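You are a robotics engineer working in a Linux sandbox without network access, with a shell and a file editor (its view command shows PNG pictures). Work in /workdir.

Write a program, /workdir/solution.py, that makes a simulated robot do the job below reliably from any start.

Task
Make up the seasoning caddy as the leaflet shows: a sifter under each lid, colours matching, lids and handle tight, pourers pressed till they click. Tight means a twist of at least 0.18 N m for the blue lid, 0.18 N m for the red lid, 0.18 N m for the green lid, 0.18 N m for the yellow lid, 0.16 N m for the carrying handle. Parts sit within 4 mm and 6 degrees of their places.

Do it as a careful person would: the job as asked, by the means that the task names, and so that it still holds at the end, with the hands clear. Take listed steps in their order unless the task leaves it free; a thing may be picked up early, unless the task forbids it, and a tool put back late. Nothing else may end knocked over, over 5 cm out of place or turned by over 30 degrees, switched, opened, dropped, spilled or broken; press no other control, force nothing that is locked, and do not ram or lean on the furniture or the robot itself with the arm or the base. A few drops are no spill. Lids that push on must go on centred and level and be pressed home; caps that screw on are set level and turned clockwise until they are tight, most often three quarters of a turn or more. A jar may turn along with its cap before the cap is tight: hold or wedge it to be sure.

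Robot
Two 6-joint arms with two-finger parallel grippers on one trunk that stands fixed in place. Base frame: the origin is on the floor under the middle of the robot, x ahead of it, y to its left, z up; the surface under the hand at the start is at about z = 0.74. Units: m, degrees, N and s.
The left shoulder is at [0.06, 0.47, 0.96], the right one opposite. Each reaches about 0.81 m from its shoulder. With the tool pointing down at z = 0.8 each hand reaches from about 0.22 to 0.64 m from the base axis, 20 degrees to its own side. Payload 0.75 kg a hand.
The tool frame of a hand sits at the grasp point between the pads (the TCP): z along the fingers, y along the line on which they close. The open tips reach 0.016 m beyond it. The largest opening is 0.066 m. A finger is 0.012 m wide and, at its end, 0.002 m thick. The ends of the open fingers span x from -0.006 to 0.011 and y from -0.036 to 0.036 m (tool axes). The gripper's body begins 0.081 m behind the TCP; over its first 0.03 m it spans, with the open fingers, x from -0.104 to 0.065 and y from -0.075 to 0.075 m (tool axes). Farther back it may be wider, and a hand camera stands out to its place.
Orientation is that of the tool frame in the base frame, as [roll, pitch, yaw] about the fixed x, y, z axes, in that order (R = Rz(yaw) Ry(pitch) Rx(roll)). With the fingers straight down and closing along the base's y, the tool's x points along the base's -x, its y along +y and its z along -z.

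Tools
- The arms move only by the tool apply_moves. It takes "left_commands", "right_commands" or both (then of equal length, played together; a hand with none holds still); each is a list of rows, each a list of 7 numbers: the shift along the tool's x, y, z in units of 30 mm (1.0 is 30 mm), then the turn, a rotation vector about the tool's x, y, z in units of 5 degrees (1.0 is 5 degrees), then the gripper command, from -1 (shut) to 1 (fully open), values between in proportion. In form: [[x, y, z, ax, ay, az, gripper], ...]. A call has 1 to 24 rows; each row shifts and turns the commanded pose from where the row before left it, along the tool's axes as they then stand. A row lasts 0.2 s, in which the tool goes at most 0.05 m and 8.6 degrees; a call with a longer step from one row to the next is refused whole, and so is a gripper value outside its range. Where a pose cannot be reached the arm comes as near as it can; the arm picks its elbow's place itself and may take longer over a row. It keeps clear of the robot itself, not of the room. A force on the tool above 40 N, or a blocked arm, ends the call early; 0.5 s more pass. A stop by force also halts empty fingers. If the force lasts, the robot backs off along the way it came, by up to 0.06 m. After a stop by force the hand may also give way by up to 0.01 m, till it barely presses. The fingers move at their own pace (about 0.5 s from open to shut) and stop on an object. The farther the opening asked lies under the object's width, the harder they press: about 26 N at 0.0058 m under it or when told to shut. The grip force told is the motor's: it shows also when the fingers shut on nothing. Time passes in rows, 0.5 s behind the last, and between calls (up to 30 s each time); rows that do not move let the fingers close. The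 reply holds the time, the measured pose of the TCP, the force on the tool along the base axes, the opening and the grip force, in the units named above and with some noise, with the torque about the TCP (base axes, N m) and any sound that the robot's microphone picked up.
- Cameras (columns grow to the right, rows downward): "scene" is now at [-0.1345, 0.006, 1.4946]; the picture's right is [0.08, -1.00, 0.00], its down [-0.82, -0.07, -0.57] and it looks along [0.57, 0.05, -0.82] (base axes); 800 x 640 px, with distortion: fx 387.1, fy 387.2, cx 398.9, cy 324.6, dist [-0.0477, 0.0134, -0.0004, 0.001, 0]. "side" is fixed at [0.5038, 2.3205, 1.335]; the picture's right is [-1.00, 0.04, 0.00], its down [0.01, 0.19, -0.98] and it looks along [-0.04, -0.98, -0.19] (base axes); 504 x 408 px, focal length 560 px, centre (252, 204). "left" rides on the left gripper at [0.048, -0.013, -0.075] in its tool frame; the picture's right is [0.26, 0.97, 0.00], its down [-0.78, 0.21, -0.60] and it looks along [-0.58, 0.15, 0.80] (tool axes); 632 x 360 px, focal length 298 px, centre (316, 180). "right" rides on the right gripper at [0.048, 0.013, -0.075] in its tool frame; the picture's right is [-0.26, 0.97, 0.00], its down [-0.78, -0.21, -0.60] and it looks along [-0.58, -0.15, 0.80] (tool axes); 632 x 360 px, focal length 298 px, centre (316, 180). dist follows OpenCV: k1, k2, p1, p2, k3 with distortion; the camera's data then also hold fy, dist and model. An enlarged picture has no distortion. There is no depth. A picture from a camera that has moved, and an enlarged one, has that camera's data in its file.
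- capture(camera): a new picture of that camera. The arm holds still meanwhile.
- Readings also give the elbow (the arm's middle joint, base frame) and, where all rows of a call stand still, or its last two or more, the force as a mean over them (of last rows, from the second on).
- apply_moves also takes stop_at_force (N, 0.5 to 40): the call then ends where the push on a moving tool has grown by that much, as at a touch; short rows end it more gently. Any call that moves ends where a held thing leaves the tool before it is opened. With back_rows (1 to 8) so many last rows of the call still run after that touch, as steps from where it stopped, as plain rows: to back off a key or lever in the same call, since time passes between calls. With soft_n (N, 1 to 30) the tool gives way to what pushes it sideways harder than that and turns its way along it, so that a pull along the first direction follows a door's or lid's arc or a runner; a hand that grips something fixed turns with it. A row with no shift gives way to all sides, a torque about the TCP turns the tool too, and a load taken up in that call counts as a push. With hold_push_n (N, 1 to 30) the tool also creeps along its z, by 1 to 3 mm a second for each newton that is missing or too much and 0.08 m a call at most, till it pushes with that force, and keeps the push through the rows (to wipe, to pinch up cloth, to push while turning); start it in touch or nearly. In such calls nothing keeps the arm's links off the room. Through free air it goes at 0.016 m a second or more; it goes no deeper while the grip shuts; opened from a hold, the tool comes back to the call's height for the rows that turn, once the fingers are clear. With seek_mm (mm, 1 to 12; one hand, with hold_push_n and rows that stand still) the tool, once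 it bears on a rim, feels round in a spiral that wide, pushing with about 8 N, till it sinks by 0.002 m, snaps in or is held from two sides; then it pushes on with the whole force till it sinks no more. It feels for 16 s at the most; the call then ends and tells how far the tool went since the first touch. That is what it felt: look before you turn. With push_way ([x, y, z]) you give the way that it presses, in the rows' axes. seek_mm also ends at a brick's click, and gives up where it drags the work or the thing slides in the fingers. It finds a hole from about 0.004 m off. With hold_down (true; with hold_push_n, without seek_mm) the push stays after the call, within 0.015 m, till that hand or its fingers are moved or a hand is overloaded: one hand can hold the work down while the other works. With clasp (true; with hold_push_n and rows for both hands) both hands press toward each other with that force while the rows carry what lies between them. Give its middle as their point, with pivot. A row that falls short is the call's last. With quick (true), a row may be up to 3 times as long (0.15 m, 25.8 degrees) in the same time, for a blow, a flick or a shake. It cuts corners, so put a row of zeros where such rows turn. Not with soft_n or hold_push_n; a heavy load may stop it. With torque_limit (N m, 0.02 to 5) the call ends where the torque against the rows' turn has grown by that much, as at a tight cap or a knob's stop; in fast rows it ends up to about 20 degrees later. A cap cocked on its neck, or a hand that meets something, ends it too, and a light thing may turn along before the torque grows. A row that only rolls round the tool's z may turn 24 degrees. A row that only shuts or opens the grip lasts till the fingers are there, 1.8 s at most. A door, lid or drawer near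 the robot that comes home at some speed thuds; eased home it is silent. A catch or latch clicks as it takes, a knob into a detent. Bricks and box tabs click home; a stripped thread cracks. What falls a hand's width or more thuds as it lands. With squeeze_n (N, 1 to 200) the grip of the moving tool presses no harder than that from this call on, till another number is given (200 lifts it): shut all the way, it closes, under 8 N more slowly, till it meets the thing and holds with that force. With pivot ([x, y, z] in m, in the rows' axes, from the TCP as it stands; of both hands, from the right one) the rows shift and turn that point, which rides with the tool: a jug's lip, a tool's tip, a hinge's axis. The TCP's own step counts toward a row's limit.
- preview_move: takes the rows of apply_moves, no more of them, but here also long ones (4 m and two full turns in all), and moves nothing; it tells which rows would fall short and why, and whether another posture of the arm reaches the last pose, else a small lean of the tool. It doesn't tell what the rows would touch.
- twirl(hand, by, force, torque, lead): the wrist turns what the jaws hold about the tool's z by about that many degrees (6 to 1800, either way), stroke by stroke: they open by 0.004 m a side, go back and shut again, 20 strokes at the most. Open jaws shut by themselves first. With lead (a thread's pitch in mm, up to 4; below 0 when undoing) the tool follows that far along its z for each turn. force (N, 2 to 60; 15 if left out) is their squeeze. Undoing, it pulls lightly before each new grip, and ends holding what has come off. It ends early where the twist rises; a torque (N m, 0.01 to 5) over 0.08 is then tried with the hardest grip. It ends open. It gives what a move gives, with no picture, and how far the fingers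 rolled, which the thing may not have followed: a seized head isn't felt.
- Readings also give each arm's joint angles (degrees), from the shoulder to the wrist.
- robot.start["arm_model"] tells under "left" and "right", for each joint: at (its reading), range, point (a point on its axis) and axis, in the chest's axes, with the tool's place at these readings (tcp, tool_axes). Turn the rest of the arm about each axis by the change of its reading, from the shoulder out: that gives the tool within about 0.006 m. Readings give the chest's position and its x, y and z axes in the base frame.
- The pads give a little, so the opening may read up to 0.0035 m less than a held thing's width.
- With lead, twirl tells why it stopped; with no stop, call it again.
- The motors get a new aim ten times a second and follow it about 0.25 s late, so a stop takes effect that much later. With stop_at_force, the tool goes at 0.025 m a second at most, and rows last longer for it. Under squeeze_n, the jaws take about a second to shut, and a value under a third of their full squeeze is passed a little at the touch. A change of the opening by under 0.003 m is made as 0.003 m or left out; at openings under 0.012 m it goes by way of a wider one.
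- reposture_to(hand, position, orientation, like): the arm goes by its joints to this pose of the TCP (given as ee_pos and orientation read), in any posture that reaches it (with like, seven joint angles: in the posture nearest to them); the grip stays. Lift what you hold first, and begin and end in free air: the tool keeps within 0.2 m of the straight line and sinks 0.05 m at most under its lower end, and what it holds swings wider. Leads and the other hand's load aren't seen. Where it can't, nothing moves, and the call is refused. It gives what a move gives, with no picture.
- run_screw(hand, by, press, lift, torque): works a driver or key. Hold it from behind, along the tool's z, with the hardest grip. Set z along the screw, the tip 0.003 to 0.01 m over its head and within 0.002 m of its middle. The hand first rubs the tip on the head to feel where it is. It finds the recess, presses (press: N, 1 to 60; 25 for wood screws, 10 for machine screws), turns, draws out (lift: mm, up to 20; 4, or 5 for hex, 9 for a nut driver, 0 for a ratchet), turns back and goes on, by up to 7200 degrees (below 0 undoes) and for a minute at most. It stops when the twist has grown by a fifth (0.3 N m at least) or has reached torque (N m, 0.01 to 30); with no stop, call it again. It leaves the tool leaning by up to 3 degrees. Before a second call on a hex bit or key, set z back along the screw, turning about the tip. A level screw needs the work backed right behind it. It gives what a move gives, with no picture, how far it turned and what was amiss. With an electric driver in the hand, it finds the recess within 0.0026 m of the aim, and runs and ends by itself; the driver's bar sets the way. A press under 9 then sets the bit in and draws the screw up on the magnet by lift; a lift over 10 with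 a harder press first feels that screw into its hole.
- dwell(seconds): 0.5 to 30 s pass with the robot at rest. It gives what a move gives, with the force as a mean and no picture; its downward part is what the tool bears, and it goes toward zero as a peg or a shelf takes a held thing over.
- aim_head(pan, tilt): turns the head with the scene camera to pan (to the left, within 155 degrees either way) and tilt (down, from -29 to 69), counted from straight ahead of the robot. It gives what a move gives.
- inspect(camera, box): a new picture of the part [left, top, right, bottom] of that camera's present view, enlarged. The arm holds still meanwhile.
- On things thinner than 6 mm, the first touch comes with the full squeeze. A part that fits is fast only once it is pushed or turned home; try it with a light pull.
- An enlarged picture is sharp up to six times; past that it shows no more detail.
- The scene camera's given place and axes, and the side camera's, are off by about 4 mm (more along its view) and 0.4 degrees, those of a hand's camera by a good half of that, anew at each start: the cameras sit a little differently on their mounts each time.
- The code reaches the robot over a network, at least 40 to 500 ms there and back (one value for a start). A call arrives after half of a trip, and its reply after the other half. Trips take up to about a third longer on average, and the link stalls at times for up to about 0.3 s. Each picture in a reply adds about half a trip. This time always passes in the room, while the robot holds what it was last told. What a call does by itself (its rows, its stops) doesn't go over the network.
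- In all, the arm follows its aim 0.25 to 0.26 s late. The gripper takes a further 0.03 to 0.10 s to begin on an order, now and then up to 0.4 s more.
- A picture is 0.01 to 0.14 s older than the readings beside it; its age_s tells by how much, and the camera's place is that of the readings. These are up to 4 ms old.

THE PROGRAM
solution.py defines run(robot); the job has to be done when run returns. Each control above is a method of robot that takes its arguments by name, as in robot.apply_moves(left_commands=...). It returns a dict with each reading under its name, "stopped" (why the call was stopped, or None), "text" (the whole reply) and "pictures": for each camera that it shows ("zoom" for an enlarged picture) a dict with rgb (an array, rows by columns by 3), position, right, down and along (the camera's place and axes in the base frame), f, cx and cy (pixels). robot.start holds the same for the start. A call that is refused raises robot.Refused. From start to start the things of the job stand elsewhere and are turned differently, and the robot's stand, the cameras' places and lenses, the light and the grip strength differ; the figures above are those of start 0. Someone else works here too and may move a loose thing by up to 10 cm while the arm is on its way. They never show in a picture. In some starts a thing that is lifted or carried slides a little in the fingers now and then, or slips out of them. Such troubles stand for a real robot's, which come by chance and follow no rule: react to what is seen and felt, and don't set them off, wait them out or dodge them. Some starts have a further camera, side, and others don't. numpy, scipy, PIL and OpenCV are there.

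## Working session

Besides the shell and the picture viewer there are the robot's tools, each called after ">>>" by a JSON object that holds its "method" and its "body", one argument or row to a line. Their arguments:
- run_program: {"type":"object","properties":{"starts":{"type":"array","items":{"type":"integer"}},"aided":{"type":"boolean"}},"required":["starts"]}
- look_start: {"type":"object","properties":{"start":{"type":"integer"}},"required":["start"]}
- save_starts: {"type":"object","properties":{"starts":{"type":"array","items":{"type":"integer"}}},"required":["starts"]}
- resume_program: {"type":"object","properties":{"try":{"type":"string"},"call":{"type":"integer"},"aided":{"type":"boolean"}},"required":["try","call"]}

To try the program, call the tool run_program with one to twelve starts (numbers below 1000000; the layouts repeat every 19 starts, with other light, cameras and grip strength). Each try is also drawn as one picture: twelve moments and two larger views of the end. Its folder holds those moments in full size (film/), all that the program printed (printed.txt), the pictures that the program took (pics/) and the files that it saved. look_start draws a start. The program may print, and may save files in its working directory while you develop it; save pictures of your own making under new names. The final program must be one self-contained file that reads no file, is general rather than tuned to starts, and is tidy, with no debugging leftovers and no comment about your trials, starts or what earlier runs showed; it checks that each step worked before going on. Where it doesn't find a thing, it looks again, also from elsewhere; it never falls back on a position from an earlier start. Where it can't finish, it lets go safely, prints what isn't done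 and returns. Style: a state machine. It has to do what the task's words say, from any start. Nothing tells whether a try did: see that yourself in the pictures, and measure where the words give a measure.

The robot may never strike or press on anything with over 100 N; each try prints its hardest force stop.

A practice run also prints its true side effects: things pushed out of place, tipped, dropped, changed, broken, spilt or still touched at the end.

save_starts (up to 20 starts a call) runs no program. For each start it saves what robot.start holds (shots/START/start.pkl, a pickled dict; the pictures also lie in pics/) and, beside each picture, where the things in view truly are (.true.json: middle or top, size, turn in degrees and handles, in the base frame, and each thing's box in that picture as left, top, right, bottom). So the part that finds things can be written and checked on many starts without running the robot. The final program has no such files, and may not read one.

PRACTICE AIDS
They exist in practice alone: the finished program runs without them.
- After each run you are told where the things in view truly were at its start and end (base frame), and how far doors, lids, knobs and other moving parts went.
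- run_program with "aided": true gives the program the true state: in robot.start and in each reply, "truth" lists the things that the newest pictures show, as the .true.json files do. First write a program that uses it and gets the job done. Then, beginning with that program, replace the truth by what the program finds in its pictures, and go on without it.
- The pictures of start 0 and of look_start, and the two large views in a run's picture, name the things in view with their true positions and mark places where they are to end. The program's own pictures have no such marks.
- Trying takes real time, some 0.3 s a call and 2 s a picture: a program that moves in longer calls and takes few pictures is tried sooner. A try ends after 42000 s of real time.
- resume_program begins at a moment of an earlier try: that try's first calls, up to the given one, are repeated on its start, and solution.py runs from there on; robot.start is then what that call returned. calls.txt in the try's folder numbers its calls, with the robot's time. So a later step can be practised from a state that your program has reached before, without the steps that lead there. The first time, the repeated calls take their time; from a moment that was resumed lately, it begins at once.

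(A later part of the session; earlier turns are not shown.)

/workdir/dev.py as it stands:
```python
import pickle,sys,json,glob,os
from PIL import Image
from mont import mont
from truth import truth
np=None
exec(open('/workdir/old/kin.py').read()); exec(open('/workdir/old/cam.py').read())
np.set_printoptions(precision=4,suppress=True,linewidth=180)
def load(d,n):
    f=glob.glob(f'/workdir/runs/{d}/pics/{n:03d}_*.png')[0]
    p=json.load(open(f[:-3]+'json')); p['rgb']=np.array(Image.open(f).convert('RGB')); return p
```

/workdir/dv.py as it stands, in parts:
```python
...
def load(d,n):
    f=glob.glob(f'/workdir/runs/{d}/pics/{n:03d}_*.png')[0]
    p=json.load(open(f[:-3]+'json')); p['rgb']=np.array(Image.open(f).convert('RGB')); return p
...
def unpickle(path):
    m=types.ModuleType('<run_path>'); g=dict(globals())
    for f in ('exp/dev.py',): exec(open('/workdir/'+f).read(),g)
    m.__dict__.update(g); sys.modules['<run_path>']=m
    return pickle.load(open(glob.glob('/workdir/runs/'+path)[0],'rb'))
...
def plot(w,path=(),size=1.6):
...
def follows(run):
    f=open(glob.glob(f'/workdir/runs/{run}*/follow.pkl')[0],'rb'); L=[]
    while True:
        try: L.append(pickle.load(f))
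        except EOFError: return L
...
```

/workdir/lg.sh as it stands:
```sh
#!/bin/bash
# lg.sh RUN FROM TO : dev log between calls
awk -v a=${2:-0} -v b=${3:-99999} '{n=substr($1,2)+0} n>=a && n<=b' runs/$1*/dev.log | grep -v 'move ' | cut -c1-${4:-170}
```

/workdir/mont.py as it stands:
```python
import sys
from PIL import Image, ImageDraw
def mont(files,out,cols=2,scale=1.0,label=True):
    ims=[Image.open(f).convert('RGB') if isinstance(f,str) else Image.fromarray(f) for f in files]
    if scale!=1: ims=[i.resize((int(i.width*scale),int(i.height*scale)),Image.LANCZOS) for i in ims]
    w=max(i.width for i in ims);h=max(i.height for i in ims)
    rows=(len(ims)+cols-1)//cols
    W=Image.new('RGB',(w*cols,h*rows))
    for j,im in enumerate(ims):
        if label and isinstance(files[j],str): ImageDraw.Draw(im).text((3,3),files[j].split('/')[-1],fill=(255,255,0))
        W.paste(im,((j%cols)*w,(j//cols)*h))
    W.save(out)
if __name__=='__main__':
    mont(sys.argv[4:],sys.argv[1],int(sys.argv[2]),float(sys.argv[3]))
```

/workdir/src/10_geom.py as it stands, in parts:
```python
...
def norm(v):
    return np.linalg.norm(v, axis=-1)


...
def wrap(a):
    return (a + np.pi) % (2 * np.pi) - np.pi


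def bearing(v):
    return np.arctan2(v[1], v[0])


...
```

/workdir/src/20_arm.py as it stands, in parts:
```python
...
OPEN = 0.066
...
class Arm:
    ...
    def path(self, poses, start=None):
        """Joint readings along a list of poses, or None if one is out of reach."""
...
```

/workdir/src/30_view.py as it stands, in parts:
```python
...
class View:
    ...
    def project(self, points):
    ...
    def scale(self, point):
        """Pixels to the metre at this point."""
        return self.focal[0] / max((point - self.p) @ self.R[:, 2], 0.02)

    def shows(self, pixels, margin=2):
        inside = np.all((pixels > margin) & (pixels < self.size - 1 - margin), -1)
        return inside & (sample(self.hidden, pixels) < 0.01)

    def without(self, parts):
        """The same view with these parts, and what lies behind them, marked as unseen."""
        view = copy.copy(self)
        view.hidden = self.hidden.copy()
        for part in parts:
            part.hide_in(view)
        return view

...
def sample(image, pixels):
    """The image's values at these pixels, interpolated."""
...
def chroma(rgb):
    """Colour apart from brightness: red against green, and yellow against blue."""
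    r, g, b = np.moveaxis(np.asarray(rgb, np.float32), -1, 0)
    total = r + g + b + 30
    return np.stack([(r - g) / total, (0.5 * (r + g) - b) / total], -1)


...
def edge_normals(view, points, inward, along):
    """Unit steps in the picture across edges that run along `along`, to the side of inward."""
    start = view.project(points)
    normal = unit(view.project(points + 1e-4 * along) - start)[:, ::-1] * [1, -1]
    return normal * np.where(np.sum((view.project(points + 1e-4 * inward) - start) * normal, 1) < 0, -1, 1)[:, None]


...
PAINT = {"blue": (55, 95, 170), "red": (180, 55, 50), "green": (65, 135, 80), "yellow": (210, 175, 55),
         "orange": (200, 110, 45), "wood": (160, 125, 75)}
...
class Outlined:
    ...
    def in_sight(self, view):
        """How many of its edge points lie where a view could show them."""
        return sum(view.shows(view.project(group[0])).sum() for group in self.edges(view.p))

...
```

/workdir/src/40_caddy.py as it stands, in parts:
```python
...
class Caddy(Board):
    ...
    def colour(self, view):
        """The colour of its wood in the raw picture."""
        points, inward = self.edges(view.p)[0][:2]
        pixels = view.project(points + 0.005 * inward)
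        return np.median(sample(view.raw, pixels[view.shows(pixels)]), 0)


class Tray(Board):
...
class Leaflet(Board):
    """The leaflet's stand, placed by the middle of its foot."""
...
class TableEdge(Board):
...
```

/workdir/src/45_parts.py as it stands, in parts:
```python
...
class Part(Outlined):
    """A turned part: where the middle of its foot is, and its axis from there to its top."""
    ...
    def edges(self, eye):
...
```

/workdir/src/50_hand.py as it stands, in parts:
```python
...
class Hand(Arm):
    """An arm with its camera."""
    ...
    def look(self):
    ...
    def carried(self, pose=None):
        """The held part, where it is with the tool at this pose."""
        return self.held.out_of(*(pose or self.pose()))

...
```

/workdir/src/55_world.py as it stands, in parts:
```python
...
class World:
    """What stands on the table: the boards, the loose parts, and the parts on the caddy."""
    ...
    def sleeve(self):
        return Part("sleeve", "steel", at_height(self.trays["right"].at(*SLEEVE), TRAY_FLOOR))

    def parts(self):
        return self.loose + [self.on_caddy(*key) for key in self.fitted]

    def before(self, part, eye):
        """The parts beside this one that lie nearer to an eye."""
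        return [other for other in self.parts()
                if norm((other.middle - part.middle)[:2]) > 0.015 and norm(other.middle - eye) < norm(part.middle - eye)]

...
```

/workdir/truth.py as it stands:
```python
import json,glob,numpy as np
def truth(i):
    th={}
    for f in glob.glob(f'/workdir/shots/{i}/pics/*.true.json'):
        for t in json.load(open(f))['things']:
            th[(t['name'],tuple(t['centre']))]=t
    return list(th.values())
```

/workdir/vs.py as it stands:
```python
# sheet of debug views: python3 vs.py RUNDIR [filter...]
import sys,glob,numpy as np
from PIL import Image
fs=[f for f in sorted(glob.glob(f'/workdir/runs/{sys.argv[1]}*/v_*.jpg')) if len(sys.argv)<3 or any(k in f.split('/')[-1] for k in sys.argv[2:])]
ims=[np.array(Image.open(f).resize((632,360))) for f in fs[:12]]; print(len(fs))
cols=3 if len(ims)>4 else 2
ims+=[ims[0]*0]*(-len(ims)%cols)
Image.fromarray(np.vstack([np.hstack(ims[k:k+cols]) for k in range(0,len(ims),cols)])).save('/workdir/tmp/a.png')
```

View /workdir/tmp/a.png

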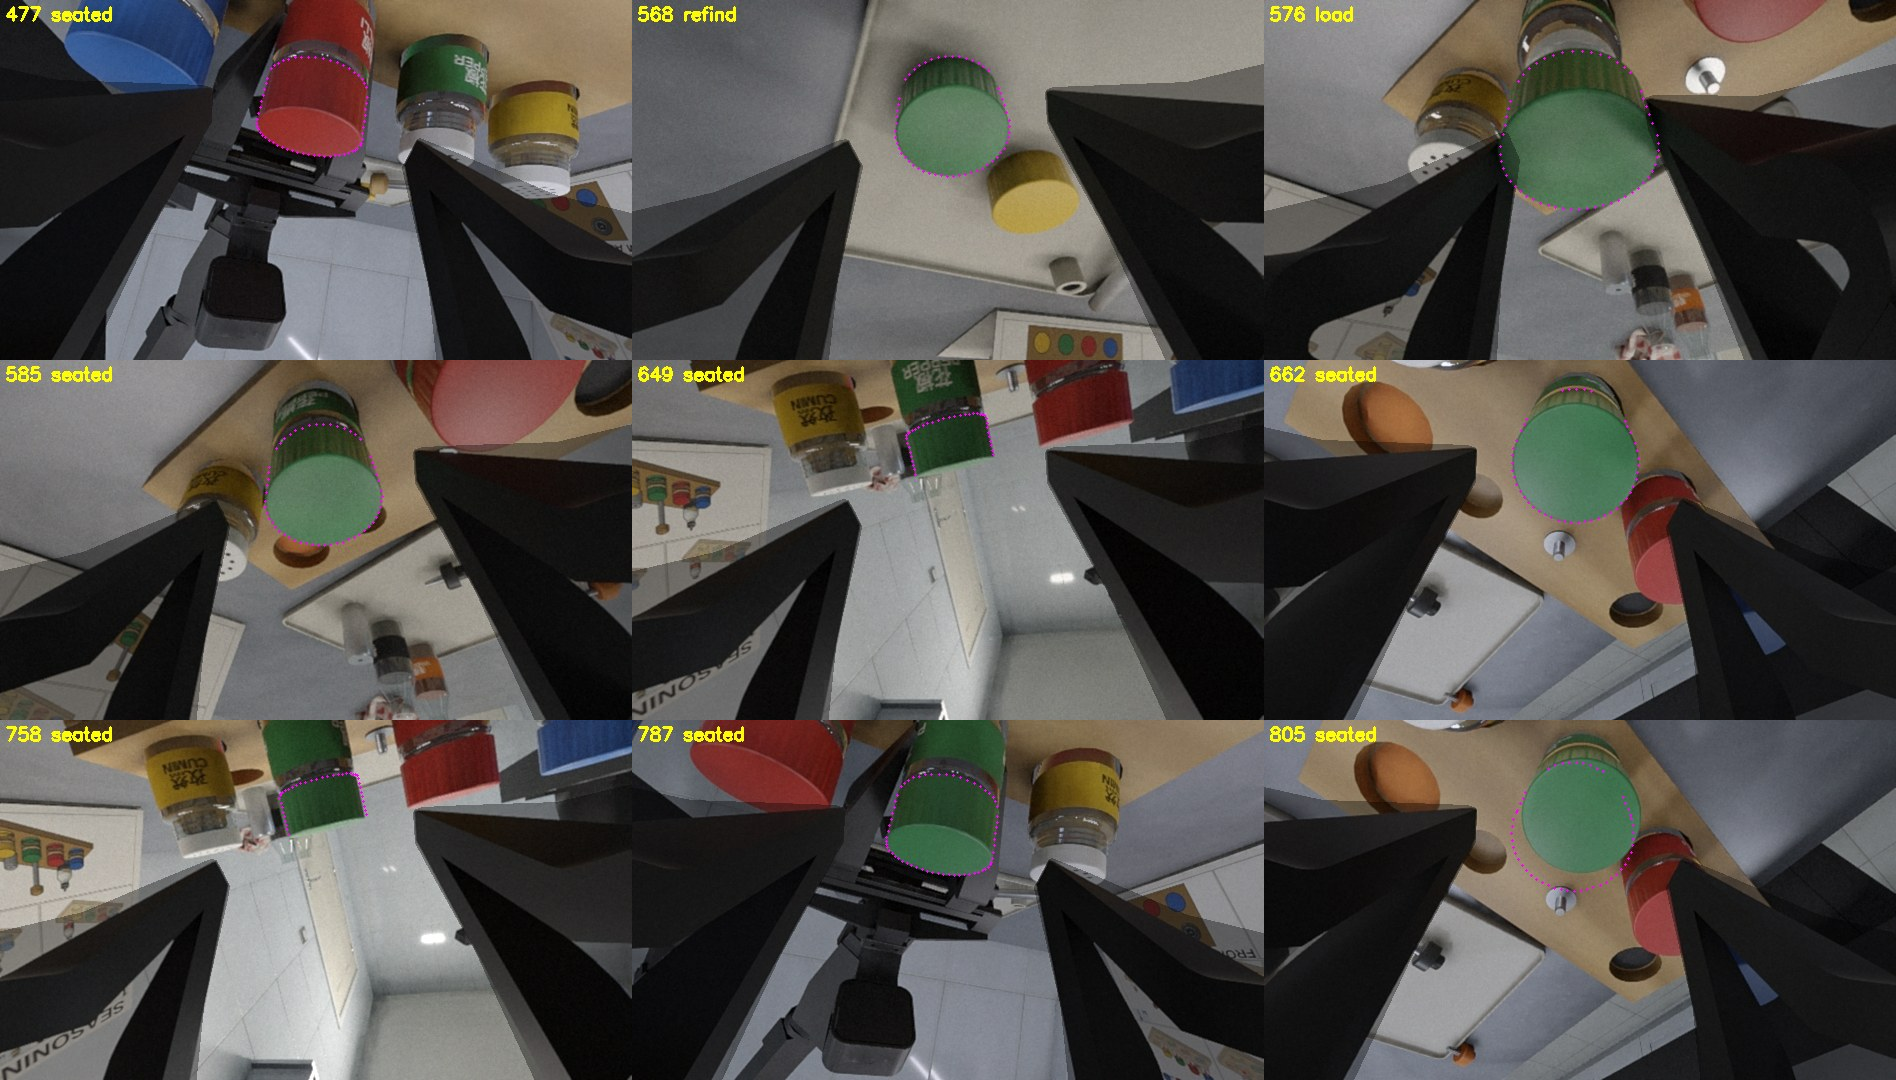

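```bash
cd /workdir && ./lg.sh 044_start42 0 330 150 | grep -v checkpoint | head -70; python3 vs.py 044_start42 0069 0080 0146 0168 0309 0717 0748 0791 0855
```

```text
[10 7s]   caddy scene True [0.02 0.01 0.01] [448.15 163.9  198.7 ]
[51 100s]   caddy scene True [ 0.    0.01 -0.01] [448.15 163.91 198.7 ]
[67 132s]   caddy scene True [ 4.27  3.6  -0.56] [392.42  87.51 353.14]
[69 137s]   refind blue jar NONE
[69 137s] TROUBLE fetch blue jar the left camera does not see it where it was
[70 138s]     ease Fz 1.6 twists []
[78 147s]   caddy scene True [-0.  0.  0.] [392.42  87.51 353.15]
[80 153s]   refind blue jar NONE
[80 153s] TROUBLE fetch blue jar the left camera does not see it where it was
[81 154s]     ease Fz 0.5 twists []
[89 163s]   caddy scene True [ 0.  0. -0.] [392.42  87.51 353.14]
[91 170s]   refind blue jar [0.16 0.12 0.01] turn 0 plain 0.59 TRUE-est [-1.1 -5.4 -0. ] tilt 0/0
[99 181s]   load blue jar shift [-0.11 -0.39 -0.02] axis [0.41 0.32 0.  ] clar 0.44 w 44.8 TRUE-est [-0.1 -6.   0.6] tilt 0/0 
[101 182s]   load blue jar shift [ 0.43  0.4  -0.01] axis [-0.55 -0.64  0.  ] clar 0.46 w 44.8 TRUE-est [-0.1 -6.6 -0.1] tilt 0/1 
[107 189s]   seated blue jar [ 0.13 -0.28  1.02] [ 0.05 -0.07] plain 0.62 TRUE-est [-0.5 -5.6 -1. ] tilt 0/0
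[112 198s]   caddy scene True [-0.65 -0.32 -0.08] [392.43  87.53 353.13]
[114 203s]   refind red jar [ 0.87 -0.18 -0.  ] turn 0 plain 0.78 TRUE-est [-1.6 -5.4 -0.1] tilt 0/0
[123 216s]   load red jar shift [ 0.35 -0.09 -0.  ] axis [ 0.82 -0.19  0.01] clar 0.48 w 44.8 TRUE-est [-0.5 -6.1  0.7] tilt 0/1 
[125 218s]   load red jar shift [0.07 0.16 0.  ] axis [-0.07 -0.29  0.  ] clar 0.50 w 44.8 TRUE-est [-0.1 -5.7  0.3] tilt 1/0 
[132 225s]   seated red jar [-0.71 -1.42  0.15] [0.05 0.11] plain 0.76 TRUE-est [ 0.4 -3.9 -0.2] tilt 0/0
[137 234s]   caddy scene True [-0.13 -0.18 -0.09] [392.43  87.53 353.12]
[139 238s]   refind green jar [-7.63  2.54  0.  ] turn 0 plain 0.49 TRUE-est [ 6.8 -8.  -0.1] tilt 0/0
[146 249s]   load green jar shift [0. 0. 0.] axis [0. 0. 0.] clar 0.11 w 44.2 TRUE-est [  4.2 -10.2   0.1] tilt 1/0 the green jar is not made out in t
[146 249s] TROUBLE place green jar the green jar is not made out in the left hand
[147 250s]     ease Fz 0.1 twists []
[159 267s]   caddy scene True [-0. -0.  0.] [392.43  87.53 353.13]
[161 272s]   refind green jar [ 0.79 -0.35 -0.  ] turn 0 plain 0.65 TRUE-est [-1.2 -5.  -0.1] tilt 0/0
[168 282s]   load green jar shift [0. 0. 0.] axis [0. 0. 0.] clar 0.25 w 44.5 TRUE-est [-0.6 -4.9 -0.2] tilt 0/0 the green jar is not made out in the 
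[168 282s] TROUBLE place green jar the green jar is not made out in the left hand
[169 283s]     ease Fz -0.5 twists []
[182 301s]   caddy scene True [-0.  0. -0.] [392.42  87.53 353.12]
[184 306s]   refind green jar [ 0.47 -0.27 -0.  ] turn 0 plain 0.50 TRUE-est [-1.7 -5.6 -0.1] tilt 0/0
[192 318s]   load green jar shift [-0.04  0.19 -0.  ] axis [ 0.95 -0.49  0.01] clar 0.41 w 44.5 TRUE-est [-0.1 -4.8 -0. ] tilt 1/1 
[194 319s]   load green jar shift [-0.11  0.32 -0.01] axis [ 0.4  -0.48  0.02] clar 0.44 w 44.5 TRUE-est [ 0.2 -4.7  0.4] tilt 1/1 
[204 328s]   seated green jar [ 0.47 -1.16  0.18] [-0.19 -0.19] plain 0.70 TRUE-est [-1.2 -5.2 -0.2] tilt 0/0
[209 337s]   caddy scene True [-0.2   0.07 -0.12] [392.4   87.55 353.13]
[211 343s]   refind yellow jar [ 0.82 -0.3   0.04] turn 0 plain 0.83 TRUE-est [-1.2 -5.8 -0.3] tilt 0/0
[218 354s]   load yellow jar shift [ 0.91 -0.12 -2.26] axis [ 0.07 -0.12 -0.01] clar 0.79 w 44.8 TRUE-est [-0.4 -5.8 -2.5] tilt 0/0 
[220 356s]   load yellow jar shift [-0.02 -0.06 -0.37] axis [ 0.13 -0.   -0.02] clar 0.79 w 44.8 TRUE-est [ 0.  -5.8 -1.9] tilt 1/1 
[227 362s]   load yellow jar shift [-0.09  0.02 -0.24] axis [ 0.19 -0.06 -0.03] clar 0.78 w 44.8 TRUE-est [ 0.1 -6.  -2.8] tilt 0/0 
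[233 368s]   load yellow jar shift [-0.   -0.03  0.07] axis [-0.03  0.07  0.01] clar 0.78 w 44.8 TRUE-est [ 0.2 -6.  -3. ] tilt 0/0 
[242 376s]   load yellow jar shift [-0.11 -0.02  0.02] axis [ 0.16  0.03 -0.03] clar 0.79 w 44.8 TRUE-est [ 0.  -5.1 -2.3] tilt 0/0 
[252 386s]   load yellow jar shift [0.02 0.06 0.03] axis [-0.04 -0.07  0.01] clar 0.78 w 44.8 TRUE-est [ 0.3 -5.3 -2.3] tilt 0/0 
[259 393s]     ease Fz 16.6 twists []
[264 398s]   seated yellow jar [-0.3   0.39  0.43] [0.02 0.01] plain 0.85 TRUE-est [-0.2 -5.5 -0.4] tilt 0/0
[269 407s]   caddy scene True [ 0.43 -0.53  0.12] [392.42  87.51 353.11]
[272 416s]   refind sifter [ 0.39  0.23 -0.09] turn 0 plain 1.00 TRUE-est [-0.8 -4.7  0.1] tilt 0/0
[282 428s]   load sifter shift [-0.23  0.02  0.39] axis [0.22 0.18 0.  ] clar 0.76 w 36.4 TRUE-est [-1.5 -5.6  0.5] tilt 0/0 
[284 430s]   load sifter shift [-0.06 -0.01  0.08] axis [ 0.16 -0.05  0.  ] clar 0.77 w 36.4 TRUE-est [-1.4 -5.4  0.9] tilt 0/0 
[290 436s]   seated sifter [ 1.11 -1.69  0.08] [0.19 0.13] plain 1.00 TRUE-est [-0.5 -5.3 -0.1] tilt 0/0
[295 446s]   caddy scene True [-0.01 -0.13  0.06] [392.42  87.52 353.11]
[298 455s]   refind sifter [ 0.34 -0.03 -0.22] turn 0 plain 1.00 TRUE-est [-0.7 -4.6  0.2] tilt 0/0
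[307 466s]   load sifter shift [-1.57 -0.26  0.17] axis [-0.03  0.76  0.01] clar 0.86 w 36.4 TRUE-est [-1.6 -5.6  1.3] tilt 0/1 
[309 468s]   load sifter shift [ 0.03 -0.02 -0.  ] axis [0.   0.18 0.  ] clar 0.84 w 36.4 TRUE-est [-1.1 -4.8  0.9] tilt 1/1 
[309 468s]   caddy hand False [0. 0. 0.] [391.63  86.64 352.39]
[309 468s] TROUBLE place sifter on the red jar the right camera does not make out the caddy
[310 469s]     ease Fz -2.6 twists []
[325 489s]   caddy scene True [0.79 0.88 0.72] [392.42  87.52 353.11]
[328 499s]   refind sifter [ 0.55  0.4  -0.06] turn 0 plain 1.00 TRUE-est [-1.  -4.7  0.2] tilt 0/0
10
```

View /workdir/tmp/a.png

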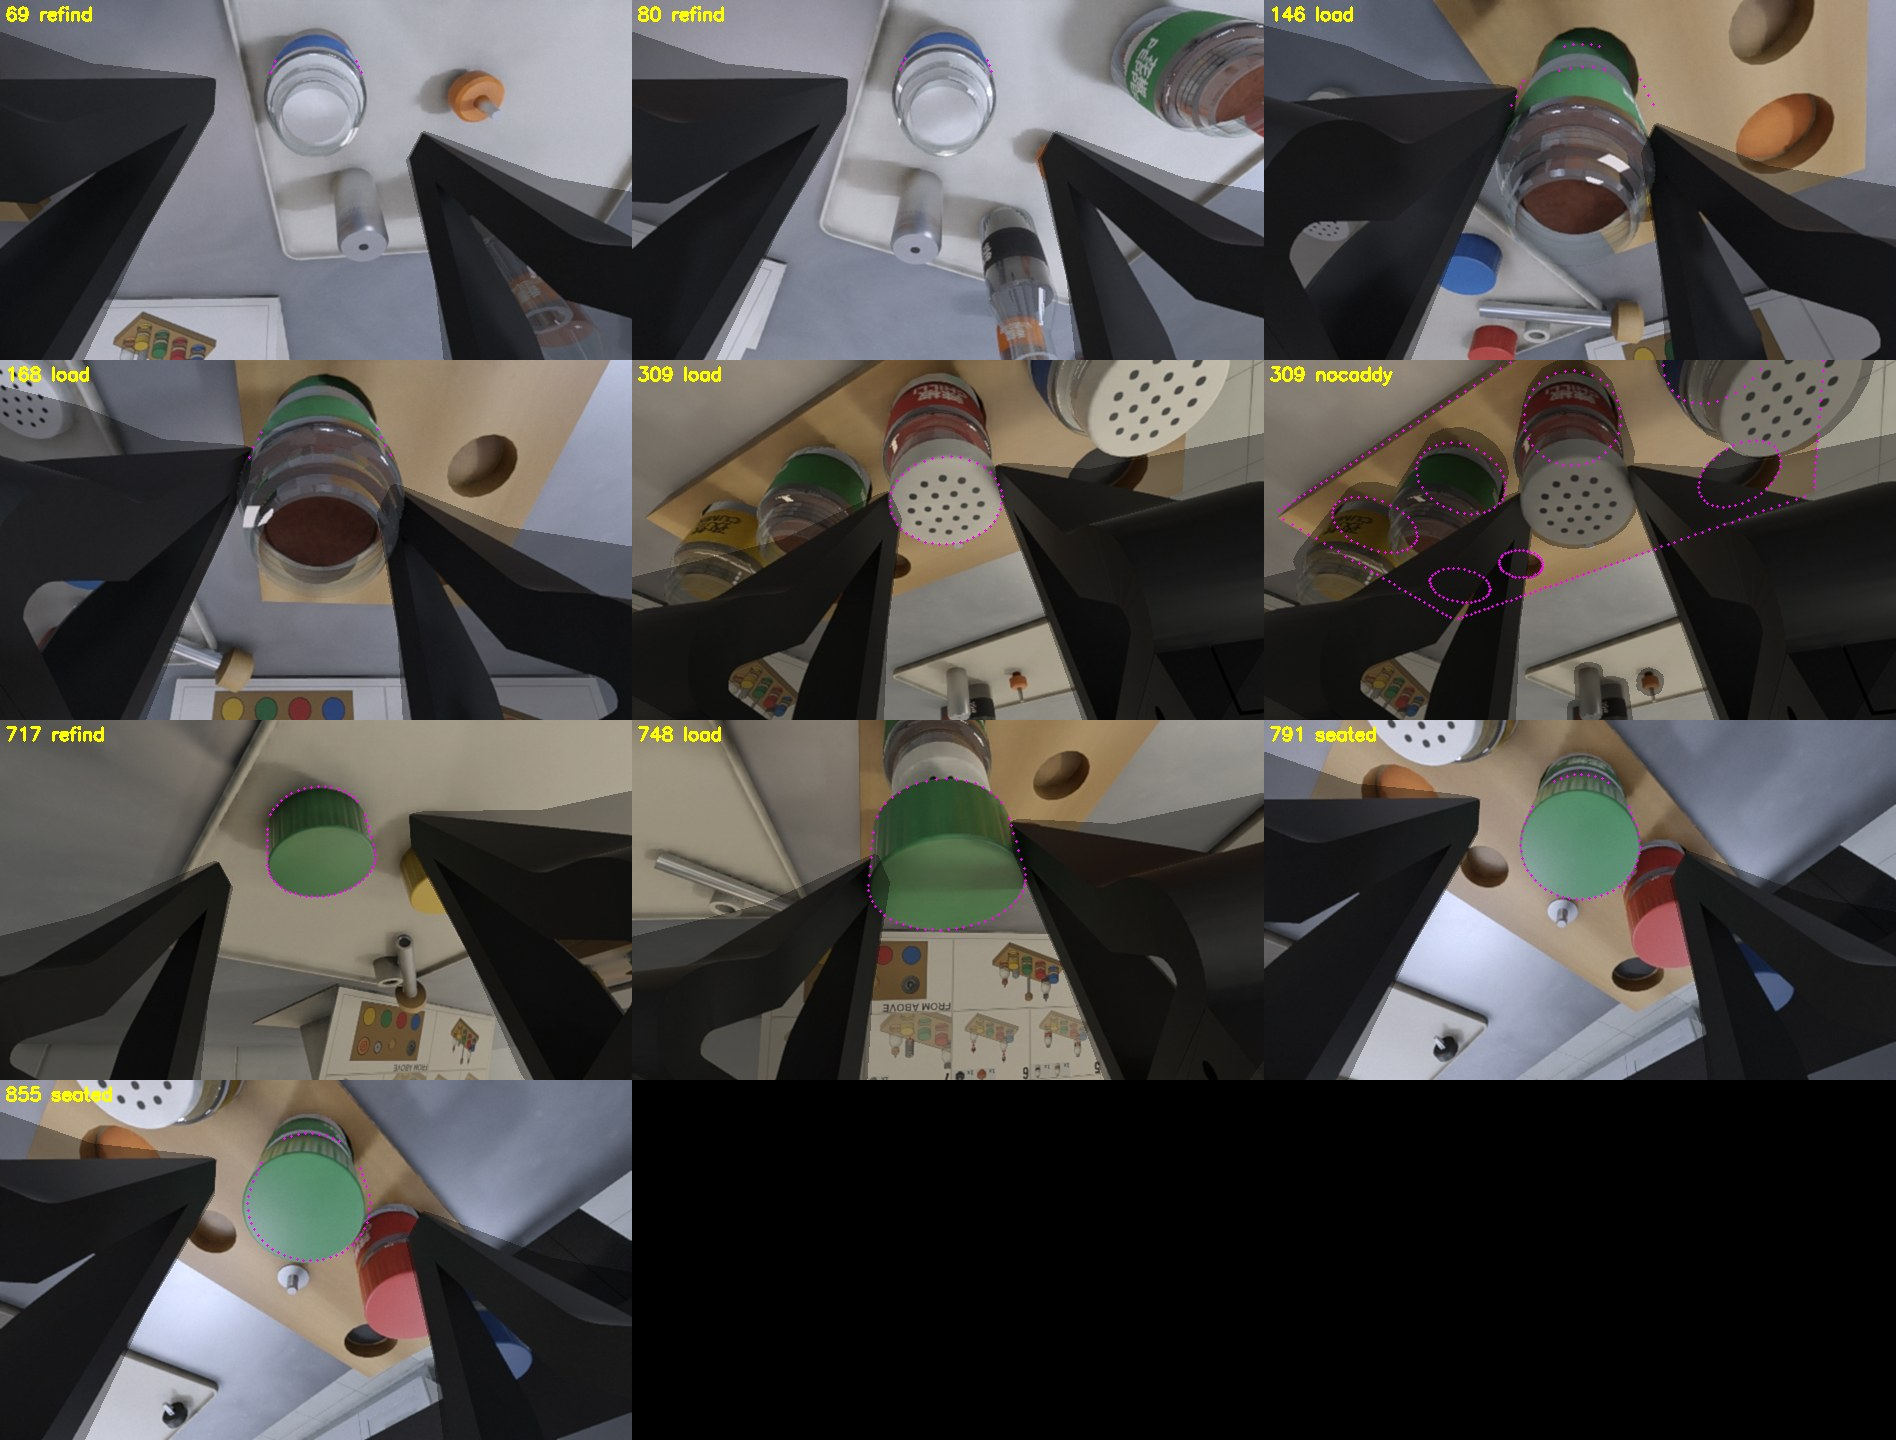

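```bash
cd /workdir && cat dv.py; ls runs/044_start42/pics | head -12; ls runs/044_start42/pics | wc -l; cat runs/044_start42/pics/$(ls runs/044_start42/pics | grep left.json | sed -n 12p) | head -c 700; du -sh runs; df -h /workdir | tail -1
```

```text
import pickle,sys,json,glob,os,time
from PIL import Image
from mont import mont
from truth import truth
for _f in sorted(glob.glob('/workdir/src/*.py')): exec(compile(open(_f).read(),_f,'exec'))
np.set_printoptions(precision=4,suppress=True,linewidth=180)
def load(d,n):
    f=glob.glob(f'/workdir/runs/{d}/pics/{n:03d}_*.png')[0]
    p=json.load(open(f[:-3]+'json')); p['rgb']=np.array(Image.open(f).convert('RGB')); return p
class Fake:
    def __init__(s,start): s.start=start
def start(i): return pickle.load(open(f'/workdir/shots/{i}/start.pkl','rb'))
def dots(im,px,col=(255,0,255),r=0):
    for u in np.asarray(px).reshape(-1,2):
        if np.all(np.abs(u)<5000): cv2.circle(im,(int(round(u[0])),int(round(u[1]))),r,col,-1)
    return im

import types
def unpickle(path):
    m=types.ModuleType('<run_path>'); g=dict(globals())
    for f in ('exp/dev.py',): exec(open('/workdir/'+f).read(),g)
    m.__dict__.update(g); sys.modules['<run_path>']=m
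    return pickle.load(open(glob.glob('/workdir/runs/'+path)[0],'rb'))
def sheet(ims,out='tmp/a.png',cols=3):
    h=max(i.shape[0] for i in ims); w=max(i.shape[1] for i in ims)
    ims=[np.pad(np.clip(i,0,255).astype(np.uint8),((0,h-i.shape[0]),(0,w-i.shape[1]),(0,0))) for i in ims]
    ims=ims+[ims[0]*0]*(-len(ims)%cols)
    Image.fromarray(np.vstack([np.hstack(ims[k:k+cols]) for k in range(0,len(ims),cols)])).save(out)
def img(v,k=1): return np.ascontiguousarray(np.clip(v.rgb*k,0,255).astype(np.uint8))
def plane(v,o,u,w,ur,wr,mm=4,k=1,grid=10):
    """resample view on the plane o+a*u+b*w (mm ranges), with a grid"""
    a=np.arange(ur[0],ur[1],1/mm); b=np.arange(wr[1],wr[0],-1/mm)
    P=o+(a[None,:,None]*u+b[:,None,None]*w)*1e-3
    im=np.ascontiguousarray(np.clip(sample(v.rgb,v.project(P))*k,0,255).astype(np.uint8))
    for x in range(-300,300,grid):
        for y in range(-300,300,grid):
            c=(int(round((x-ur[0])*mm)),int(round((wr[1]-y)*mm))); cv2.circle(im,c,2 if x==0 or y==0 else 1,(255,0,255) if (x%50 and y%50) else (0,255,255),-1)
    return im
def overlay(v,part,half=None,size=360,reach=3):
    c=v.project(part.at(part.height/2)); half=half or int(v.scale(part.p)*max(.045,part.height*.62)); k=size/(2*half)
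    M=np.array([[k,0,size/2-k*c[0]],[0,k,size/2-k*c[1]]]); im=cv2.warpAffine(img(v),M,(size,size),flags=cv2.INTER_CUBIC)
    T=lambda px: px*k+M[:,2]
    for g in part.edges(v.p): dots(im,T(v.project(g[0])),(0,255,255),1)
    dots(im,T(part.trace(v,reach)[1]),(255,0,255),1)
    return im
def survey(i): return pickle.load(open(glob.glob(f'/workdir/runs/02[67]_start{19+i}/log.pkl')[0],'rb'))
def views_of(i,true=False):
    """survey views of layout i, corrected on the caddy"""
    L=survey(i); pic=L['scene']
    v=View(pic,gain=ROOM_GREY/np.median(pic['rgb'].reshape(-1,3),0))
    cad,sc=search_caddy(v,np.array([.47,.07]),0.25,np.arange(0,360,3)*DEG); gain=BAMBOO/cad.colour(v)
    z=View(L['middle'],gain=gain); cad,sh=fit_board(z,cad,(0.008,0.006,0.004,0.002))
    if true:
        t=[t for t in L['truth'] if 'caddy' in t['name']][0]; z0=z; c2=Caddy(*t['centre'][:2],cad.yaw)
        z2,e,sh2=register(z.moved(np.r_[0,0,0,c2.p-cad.p],cad.p),c2); cad=c2
    else: z2,e,sh2=register(z,cad)
    out={}
    for k in ('scene','left','middle','right'):
        out[k]=w=View(L[k],gain=gain); w.p=z2.p; w.R=z2.R
    return out,cad,L['truth'],sh2
def world_of(i):
    d=pickle.load(open('/workdir/tmp/worlds.pkl','rb'))[i]
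    w=World(Caddy(*d['caddy'])); w.trays={k:Tray(*s) for k,s in d['trays'].items()}; w.leaflet=Leaflet(*d['leaflet']); w.edge=TableEdge(*d['edge'])
    w.loose=[Part(*p) for p in d['loose']]
    return w,[Hand(Fake(start(i)),n) for n in ('left','right')]
def plot(w,path=(),size=1.6):
    r=Relief(w); im=np.uint8(np.clip((r.grown[0]-.735)*2500,0,255))[:420,150:750][::-1,::-1]
    im=np.ascontiguousarray(cv2.cvtColor(im,cv2.COLOR_GRAY2RGB))
    T=lambda p: np.int32(np.stack([599-((p[...,1]+.9)/.002-150),419-p[...,0]/.002],-1))
    cv2.polylines(im,[T(np.array([w.edge.at(0,-.6),w.edge.at(0,.6)]))],False,(0,0,255),1)
    for k,c in enumerate(path):
        if k%4==0 or k==len(path)-1: cv2.polylines(im,[T(np.array([c.at(x,y) for x,y in((.15,.075),(-.15,.075),(-.15,-.075),(.15,-.075))]))],True,(255,0,0) if k==len(path)-1 else (0,160,0),1)
    if path: dots(im,T(np.array([path[-1].site(n) for n in SPICES])),(255,255,0),3)
    return im[:340]
def follows(run):
    f=open(glob.glob(f'/workdir/runs/{run}*/follow.pkl')[0],'rb'); L=[]
    while True:
        try: L.append(pickle.load(f))
        except EOFError: return L
def hand_view(run,ck,hand,png):
    """the view of a hand at a checkpoint, from a saved picture"""
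    job=unpickle(f'{run}*/ck_{ck}.pkl'); h=[h for h in job.hands if h.name==hand][0]
    f=glob.glob(f'/workdir/runs/{run}*/pics/{png}')[0]; p=json.load(open(f[:-3]+'json')); p['rgb']=np.array(Image.open(f).convert('RGB'))
    v=View(p,h.camera(),h.gain); h.hide_fingers(v); return job,h,v

def kept(path):
    d=unpickle(path[len('/workdir/runs/'):] if path.startswith('/') else path); v=d['view']
    raw=cv2.imdecode(v.raw,1); w=View.__new__(View); w.__dict__.update(v.__dict__); w.raw=raw; w.rgb=raw*np.float32(d['gain'])
    w.hidden=np.float32(np.unpackbits(v.hidden)[:raw.shape[0]*raw.shape[1]].reshape(raw.shape[:2])); d['view']=w
    for k,p in d.items():
        if type(p).__name__=='Part': d[k]=Part(p.kind,p.colour,p.p,p.axis)
    return d
def picture_at(run,call):
    """the picture file of a call"""
    d=glob.glob(f'/workdir/runs/{run}*')[0]; calls=[int(l.split()[0]) for l in open(d+'/calls.txt') if l.split()[-1] in('capture','inspect')]
    pics=sorted(glob.glob(d+'/pics/*.png'),key=lambda f:int(os.path.basename(f).split('_')[0])); pics=[p for p in pics if int(os.path.basename(p).split('_')[0])>0]
    return dict(zip(calls[::-1],pics[::-1]))[call]
def load_view(run,ck,call,hand):
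    """held part at the place checkpoint ck, view at a later call"""
    job=unpickle(f'{run}*/ck_{ck}.pkl'); h=[h for h in job.hands if h.name==hand][0]
    f=picture_at(run,call); p=json.load(open(f[:-3]+'json')); p['rgb']=np.array(Image.open(f).convert('RGB'))
    h.q=[x for x in follows(run) if x['n']<call and x['hand']==hand][-1]['q']
    class R:
        def capture(s,camera): return dict(pictures={camera:p})
    H=Hand.__new__(Hand); H.__dict__.update(h.__dict__); H.robot=R(); H.held=Part(h.held.kind,h.held.colour,h.held.p,h.held.axis)
    return job,H,H.look()
000_left.json
000_left.png
000_right.json
000_right.png
000_scene.json
000_scene.png
000_side.json
000_side.png
005_scene.json
005_scene.png
006_zoom.json
006_zoom.png
310
{"position": [0.4175, 0.3284, 0.9225], "right": [-0.4405, 0.8978, -0.001], "down": [0.7077, 0.3479, 0.6148], "along": [0.5524, 0.2702, -0.7886], "f": 298.3, "cx": 316.0, "cy": 180.0, "age_s": 0.03}5.3G	runs
/dev/vda        252G  6.8G   75G   9% /
```

```bash
cd /workdir && cat >> dv.py <<'E'
def hand_views(run,lo=0,hi=1e9):
    """(call, job, hand, view) for each hand picture of a run, with the world of the checkpoint before it"""
    d=glob.glob(f'/workdir/runs/{run}*')[0]; calls=[int(l.split()[0]) for l in open(d+'/calls.txt') if l.split()[-1] in('capture','inspect')]
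    pics=sorted(glob.glob(d+'/pics/*.png'),key=lambda f:int(os.path.basename(f).split('_')[0])); pics=[p for p in pics if int(os.path.basename(p).split('_')[0])>0]
    cks=sorted(int(f.split('_')[-1][:-4]) for f in glob.glob(d+'/ck_*.pkl')); F=follows(run); cur=None
    for n,f in sorted(zip(calls[::-1],pics[::-1])):
        name=f.split('_')[-1][:-4]
        if name not in('left','right') or n<cks[0] or not lo<=n<=hi: continue
        ck=max(c for c in cks if c<n)
        if ck!=cur: job=unpickle(f'{run}*/ck_{ck}.pkl'); cur=ck
        h=[h for h in job.hands if h.name==name][0]; p=json.load(open(f[:-3]+'json')); p['rgb']=np.array(Image.open(f).convert('RGB'))
        H=Hand.__new__(Hand); H.__dict__.update(h.__dict__); last=[x for x in F if x['n']<n and x['hand']==name][-1]; H.q=last['q']
        H.robot=types.SimpleNamespace(capture=lambda camera:dict(pictures={camera:p}))
        H.held=h.held and last['held'] and Part(h.held.kind,h.held.colour,h.held.p,h.held.axis); H.width=h.width if H.held else OPEN
        yield n,fresh(job.world),H,H.look()
def fresh(w):
    P=lambda p:Part(p.kind,p.colour,p.p,p.axis)
    W=World(Caddy(*w.caddy.state)); W.trays={k:Tray(*t.state) for k,t in w.trays.items()}; W.leaflet=Leaflet(*w.leaflet.state); W.edge=TableEdge(*w.edge.state)
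    W.loose=[P(p) for p in w.loose]; W.fitted={k:P(p) for k,p in w.fitted.items()}; return W
E
cat > t20.py <<'E'
from dv import *
for run in ('044_start38','044_start39','044_start42','044_start47'):
    S={}
    for n,w,h,v in hand_views(run):
        cov=[h.carried()] if h.held else []
        v2=v.without(w.parts()+cov)
        if w.caddy.in_sight(v2)>60:
            c=w.caddy.colour(v2)*h.gain; S.setdefault((h.name,'bamboo'),[]).append([*chroma(c),c.mean()])
        for p in w.parts():
            if p.colour in PAINT and p.kind in('lid','jar','cruet','pourer') and (p.kind!='jar' or ('lid',p.colour) not in w.fitted):
                vv=v.without(w.before(p,v.p)+cov); G=p.edges(v.p)
                if not G: continue
                pts,inw,al,_=G[0]; px=v.project(pts); nn=edge_normals(v,pts,inw,al); ok=vv.shows(px)&vv.shows(px+4*nn)
                if ok.sum()>40 and v.scale(p.p)>1200:
                    c=np.median(sample(v.rgb,(px+4*nn)[ok]),0); t=chroma(c); S.setdefault((h.name,p.colour+p.kind),[]).append([np.degrees(wrap(bearing(t)-bearing(chroma(PAINT[p.colour])))),norm(t),c.mean()])
    print(run)
    for k in sorted(S):
        a=np.array(S[k]); print('  %-6s%-14s%3d'%(*k,len(a)),*[np.round(np.percentile(a[:,j],[5,50,95]),3 if (j==1 or k[1]=='bamboo') and j<2 else 0) for j in range(3)])
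E
python3 t20.py
```

```text
044_start38
  left  bamboo         23 [0.05 0.05 0.05] [0.09 0.1  0.1 ] [122. 130. 140.]
  left  bluelid         2 [-4. -3. -2.] [0.24 0.25 0.27] [91. 92. 94.]
  left  greenjar        4 [-19. -17. -15.] [0.15 0.16 0.17] [50. 51. 52.]
  left  greenlid       12 [-50.  -1.   6.] [0.09 0.14 0.15] [ 71. 102. 109.]
  left  orangepourer    1 [-1. -1. -1.] [0.26 0.26 0.26] [92. 92. 92.]
  left  redjar          2 [2. 2. 2.] [0.43 0.43 0.43] [53. 54. 56.]
  left  redlid          8 [-1.  1. 17.] [0.14 0.32 0.4 ] [ 68.  90. 121.]
  left  yellowjar       8 [-5. -1.  0.] [0.27 0.28 0.29] [69. 80. 95.]
  right bamboo         17 [0.05 0.06 0.06] [0.1  0.11 0.12] [104. 123. 137.]
  right bluelid         4 [-17.  -5.  -4.] [0.11 0.17 0.23] [ 86.  92. 101.]
  right greenjar        4 [-29. -20. -15.] [0.14 0.17 0.18] [32. 33. 39.]
  right greenlid        2 [-12.  -9.  -6.] [0.13 0.14 0.14] [73. 83. 94.]
  right redjar          2 [2. 3. 3.] [0.39 0.42 0.44] [33. 35. 37.]
  right redlid          2 [1. 2. 3.] [0.26 0.27 0.29] [64. 78. 91.]
  right yellowjar       7 [-5. -4. -3.] [0.3  0.31 0.32] [52. 66. 70.]
  right yellowlid       2 [-1. -1. -1.] [0.22 0.23 0.24] [105. 119. 134.]
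044_start39
  left  bamboo         22 [0.04 0.05 0.05] [0.08 0.1  0.1 ] [121. 135. 143.]
  left  bluelid         6 [-11.  -6.  -4.] [0.18 0.22 0.25] [ 96. 105. 111.]
  left  greenjar        2 [-10. -10.  -9.] [0.18 0.18 0.18] [56. 57. 58.]
  left  greenlid        5 [-59.  -2.   7.] [0.09 0.12 0.16] [ 86. 100. 104.]
  left  orangecruet     1 [6. 6. 6.] [0.25 0.25 0.25] [68. 68. 68.]
  left  redjar          2 [1. 1. 1.] [0.4  0.41 0.41] [52. 54. 56.]
  left  redlid         12 [-2.  0.  2.] [0.15 0.24 0.36] [ 78. 104. 118.]
  left  yellowjar       7 [-2.  1.  3.] [0.1  0.28 0.29] [ 87.  93. 143.]
  left  yellowlid       4 [-2.  2.  4.] [0.1  0.23 0.28] [106. 122. 149.]
  right bamboo         13 [0.05 0.05 0.06] [0.09 0.11 0.11] [132. 140. 148.]
  right bluelid         2 [-4.  1.  6.] [0.12 0.14 0.15] [ 95. 108. 120.]
  right greenjar        8 [-16. -10.  -5.] [0.11 0.13 0.18] [45. 50. 55.]
  right greenlid        1 [-5. -5. -5.] [0.14 0.14 0.14] [108. 108. 108.]
  right redjar          4 [-1. -0.  1.] [0.31 0.34 0.38] [41. 43. 47.]
  right redlid          1 [2. 2. 2.] [0.26 0.26 0.26] [105. 105. 105.]
  right yellowjar      10 [-4. -2.  1.] [0.28 0.29 0.29] [67. 73. 79.]
  right yellowlid       2 [-4. -3. -1.] [0.19 0.2  0.22] [126. 137. 147.]
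044_start42
  left  bamboo         19 [0.04 0.05 0.05] [0.07 0.08 0.1 ] [120. 142. 151.]
  left  bluelid         3 [-4. -4. -1.] [0.25 0.26 0.26] [107. 117. 125.]
  left  greenjar        5 [-1.  1.  4.] [0.12 0.13 0.16] [73. 75. 80.]
  left  greenlid        4 [-75.  11.  14.] [0.05 0.12 0.13] [115. 118. 120.]
  left  orangepourer    5 [-1.  1.  6.] [0.16 0.19 0.19] [103. 104. 108.]
  left  redjar          2 [2. 2. 2.] [0.35 0.35 0.36] [64. 67. 70.]
  left  redlid          8 [-5. -1. 14.] [0.11 0.25 0.36] [ 79. 101. 147.]
  left  yellowjar       4 [0. 3. 3.] [0.25 0.26 0.27] [113. 117. 119.]
  right bamboo         21 [0.06 0.07 0.08] [0.11 0.13 0.15] [ 92. 114. 130.]
  right bluejar         2 [-2. -0.  1.] [0.13 0.14 0.14] [46. 47. 47.]
  right bluelid         5 [-21.  -7.   0.] [0.04 0.1  0.19] [ 77.  94. 100.]
  right greenjar       11 [-21. -19. -16.] [0.17 0.17 0.18] [36. 38. 46.]
  right greenlid        4 [-24. -13.  -9.] [0.11 0.16 0.18] [66. 78. 91.]
  right redjar          3 [3. 3. 3.] [0.36 0.42 0.43] [40. 44. 44.]
  right redlid          4 [3. 5. 6.] [0.23 0.24 0.37] [ 80.  96. 100.]
  right yellowjar       6 [-6. -5. -5.] [0.29 0.3  0.32] [61. 64. 72.]
  right yellowlid       2 [-5. -5. -4.] [0.17 0.2  0.23] [ 80. 103. 126.]
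044_start47
  left  bamboo         10 [0.04 0.04 0.05] [0.07 0.08 0.08] [126. 138. 143.]
  left  orangecruet     1 [6. 6. 6.] [0.27 0.27 0.27] [92. 92. 92.]
  left  yellowjar       2 [1. 2. 2.] [0.24 0.25 0.25] [101. 102. 104.]
  right bamboo          7 [0.05 0.05 0.06] [0.11 0.12 0.12] [122. 135. 139.]
  right bluelid         1 [-10. -10. -10.] [0.08 0.08 0.08] [111. 111. 111.]
  right greenlid        2 [-29. -29. -28.] [0.09 0.1  0.12] [74. 79. 84.]
  right yellowjar       2 [-5. -4. -3.] [0.31 0.31 0.31] [66. 69. 72.]
  right yellowlid       2 [-2. -1. -1.] [0.21 0.21 0.22] [110. 113. 116.]
```

```bash
cd /workdir && ./lg.sh 044_start47 225 262 150; cat t8.py; cat > t21.py <<'E'
from dv import *
job=unpickle('044_start47/ck_305.pkl'); w=fresh(job.world)
Image.fromarray(cv2.resize(plot(w,[w.caddy]),None,fx=2,fy=2,interpolation=0)).save('tmp/a.png')
for p in w.loose: print(p,p.p,p.axis)
print(w.trays['right'].state, w.sleeve().p)
E
python3 t21.py
```

```text
[226 376s]   seated sifter [ 0.53 -0.01 -0.21] [-0.15 -0.02] plain 1.00 TRUE-est [2.5 6.5 0.2] tilt 0/0
[231 386s]   caddy scene True [ 0.32 -0.1  -0.04] [418.41  60.11  -0.72]
[231 386s] checkpoint fetch sifter on the red jar
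[233 392s]   refind sifter [ 0.84  0.7  -0.37] turn 0 plain 1.00 TRUE-est [5.4 6.6 0.3] tilt 0/0
[239 399s] checkpoint place sifter on the red jar
[241 404s]   load sifter shift [ 1.13  0.81 -3.2 ] axis [ 7.46  0.28 -0.87] clar 0.76 w 36.0 TRUE-est [ 5.6 11.1 -2.5] tilt 1/8 
[241 404s] TROUBLE place sifter on the red jar the right hand cannot reach
[241 404s] checkpoint recover sifter on the red jar
[242 405s]     ease Fz -0.3 twists []
[258 426s]   caddy scene True [ 0.65 -0.18  0.25] [418.41  60.1   -0.72]
[258 426s] checkpoint fetch sifter on the red jar
[260 432s]   refind sifter [ 0.86  0.81 -0.33] turn 0 plain 1.00 TRUE-est [5.  6.9 0.6] tilt 0/0
from dv import *
SL=pickle.load(open('tmp/slid.pkl','rb'))
H={'jar':0,'sifter':.064,'lid':.0536,'cruet':0,'pourer':.0937,'holder':0,'handle':.015}
def d(s): return '%s%d/%.0f'%(s.hand.name[0],round(s.grasp.angle/DEG),s.cost)
def route(w,hand,part,a,b,tgt,others):
    rel=Relief(w,[part]); hand.q=a.q; hand.held=part.into(a.p,a.R)
    r=plan_route(hand,rel,hand.solve(a.p+.03*UP,a.R,a.q),hand.solve(b.p+.03*UP,b.R,b.q),width_at(part,a.grasp.height),others); hand.held=None
    return '' if r else '!ROUTE'
for i in map(int,sys.argv[1:]):
    w,hands=world_of(i); w.caddy=Caddy(*SL[i]); t0=time.time(); line=[]
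    for p,site in ASSEMBLY:
        t1=time.time()
        tgt=w.seat(p,site,H[p.kind]+(.006 if p.kind in('lid','pourer') else 0)); opts=[l for l in w.loose if (l.kind,l.colour)==(p.kind,p.colour)]
        if p.kind=='handle':
            part=opts[0]; rel=Relief(w,[part]); picks=plan_pick(hands,rel,part); s='handle '
            tgt=w.seat(p,site,.025)
            t=plan_transfer(hands,rel,part,tgt); s+='direct:'+(d(t[1])+'>'+d(t[2]) if t else '-')
            seen=set()
            for pk in picks:
                if (pk.hand,pk.grasp) in seen: continue
                seen.add((pk.hand,pk.grasp)); other=[h for h in hands if h is not pk.hand][0]
                ho=plan_handover(pk.hand,other,rel,part,pk.grasp,tgt.p)
                s+=' [%s h%d %s]'%(d(pk),pk.grasp.height*1e3,'ho %.1f'%ho[0] if ho else '-')
                if ho or len(seen)>3: break
            w.loose.remove(part); w.fit(w.seat(p,site,.025),site); rel=Relief(w,[('handle',site)]); run=plan_stroke(hands,rel,tgt)
            s+=' stroke %s x%d'%(d(run[0]),len(run)) if run else ' !STROKE'
            line.append(s+' %.0fs'%(time.time()-t1)); continue
        best=None
        for part in opts:
            rel=Relief(w,[part]); t=plan_transfer(hands,rel,part,tgt)
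            if t and (best is None or t[0]<best[0][0]): best=(t,part)
        s=p.kind[0]+site[0]+':'
        if best:
            t,part=best; s+=d(t[1])+'>%.0f'%t[2].cost+route(w,t[1].hand,part,t[1],t[2],tgt,None)
        else:
            for part in opts:
                rel=Relief(w,[part]); r=plan_relay(w,hands,rel,part,tgt)
                if r: break
            s+='RELAY %s %.0f'%(d(r[1]),r[0]) if r else '!NONE'
        w.loose.remove(part); w.fit(w.seat(p,site,H[p.kind]),site)
        if p.kind=='lid':
            rel=Relief(w,[('lid',site),('jar',site),('sifter',site)]); run=plan_stroke(hands,rel,tgt); s+=' S%sx%d'%(d(run[0]),len(run)) if run else ' !STROKE'
            tt=plan_tightening(hands,rel,w.on_caddy('jar',site),w.on_caddy('lid',site)); s+=' T%s,%s=%.0f'%(d(tt[1]),d(tt[2][0]),tt[0]) if tt else ' !TIGHT'
        if p.kind=='pourer':
            o=plan_pick(hands,Relief(w,[('pourer',site),('cruet',site)]),w.on_caddy('pourer',site),PRESS); s+=' P'+d(o[0]) if o else ' !PRESS'
        if p.kind in('lid','pourer') or '!' in s or 'RELAY' in s: line.append(s)
    print(i,' '.join(line),'%.0fs'%(time.time()-t0),flush=True)
orange pourer [0.42 0.22 0.76] [-0.85 -0.53  0.04]
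black pourer [0.46 0.27 0.75] [-0.99  0.11  0.13]
orange cruet [0.63 0.37 0.74] [0. 0. 1.]
black cruet [0.64 0.29 0.74] [0. 0. 1.]
holder [0.64 0.21 0.74] [0. 0. 1.]
sifter [ 0.41 -0.46  0.74] [0. 0. 1.]
green lid [ 0.53 -0.44  0.74] [0. 0. 1.]
yellow lid [ 0.53 -0.36  0.74] [0. 0. 1.]
blue lid [ 0.53 -0.27  0.74] [0. 0. 1.]
red lid [ 0.62 -0.44  0.74] [0. 0. 1.]
handle [ 0.66 -0.21  0.76] [-0.59 -0.81  0.01]
[ 0.53 -0.36 -0.01] [ 0.63 -0.29  0.74]
```

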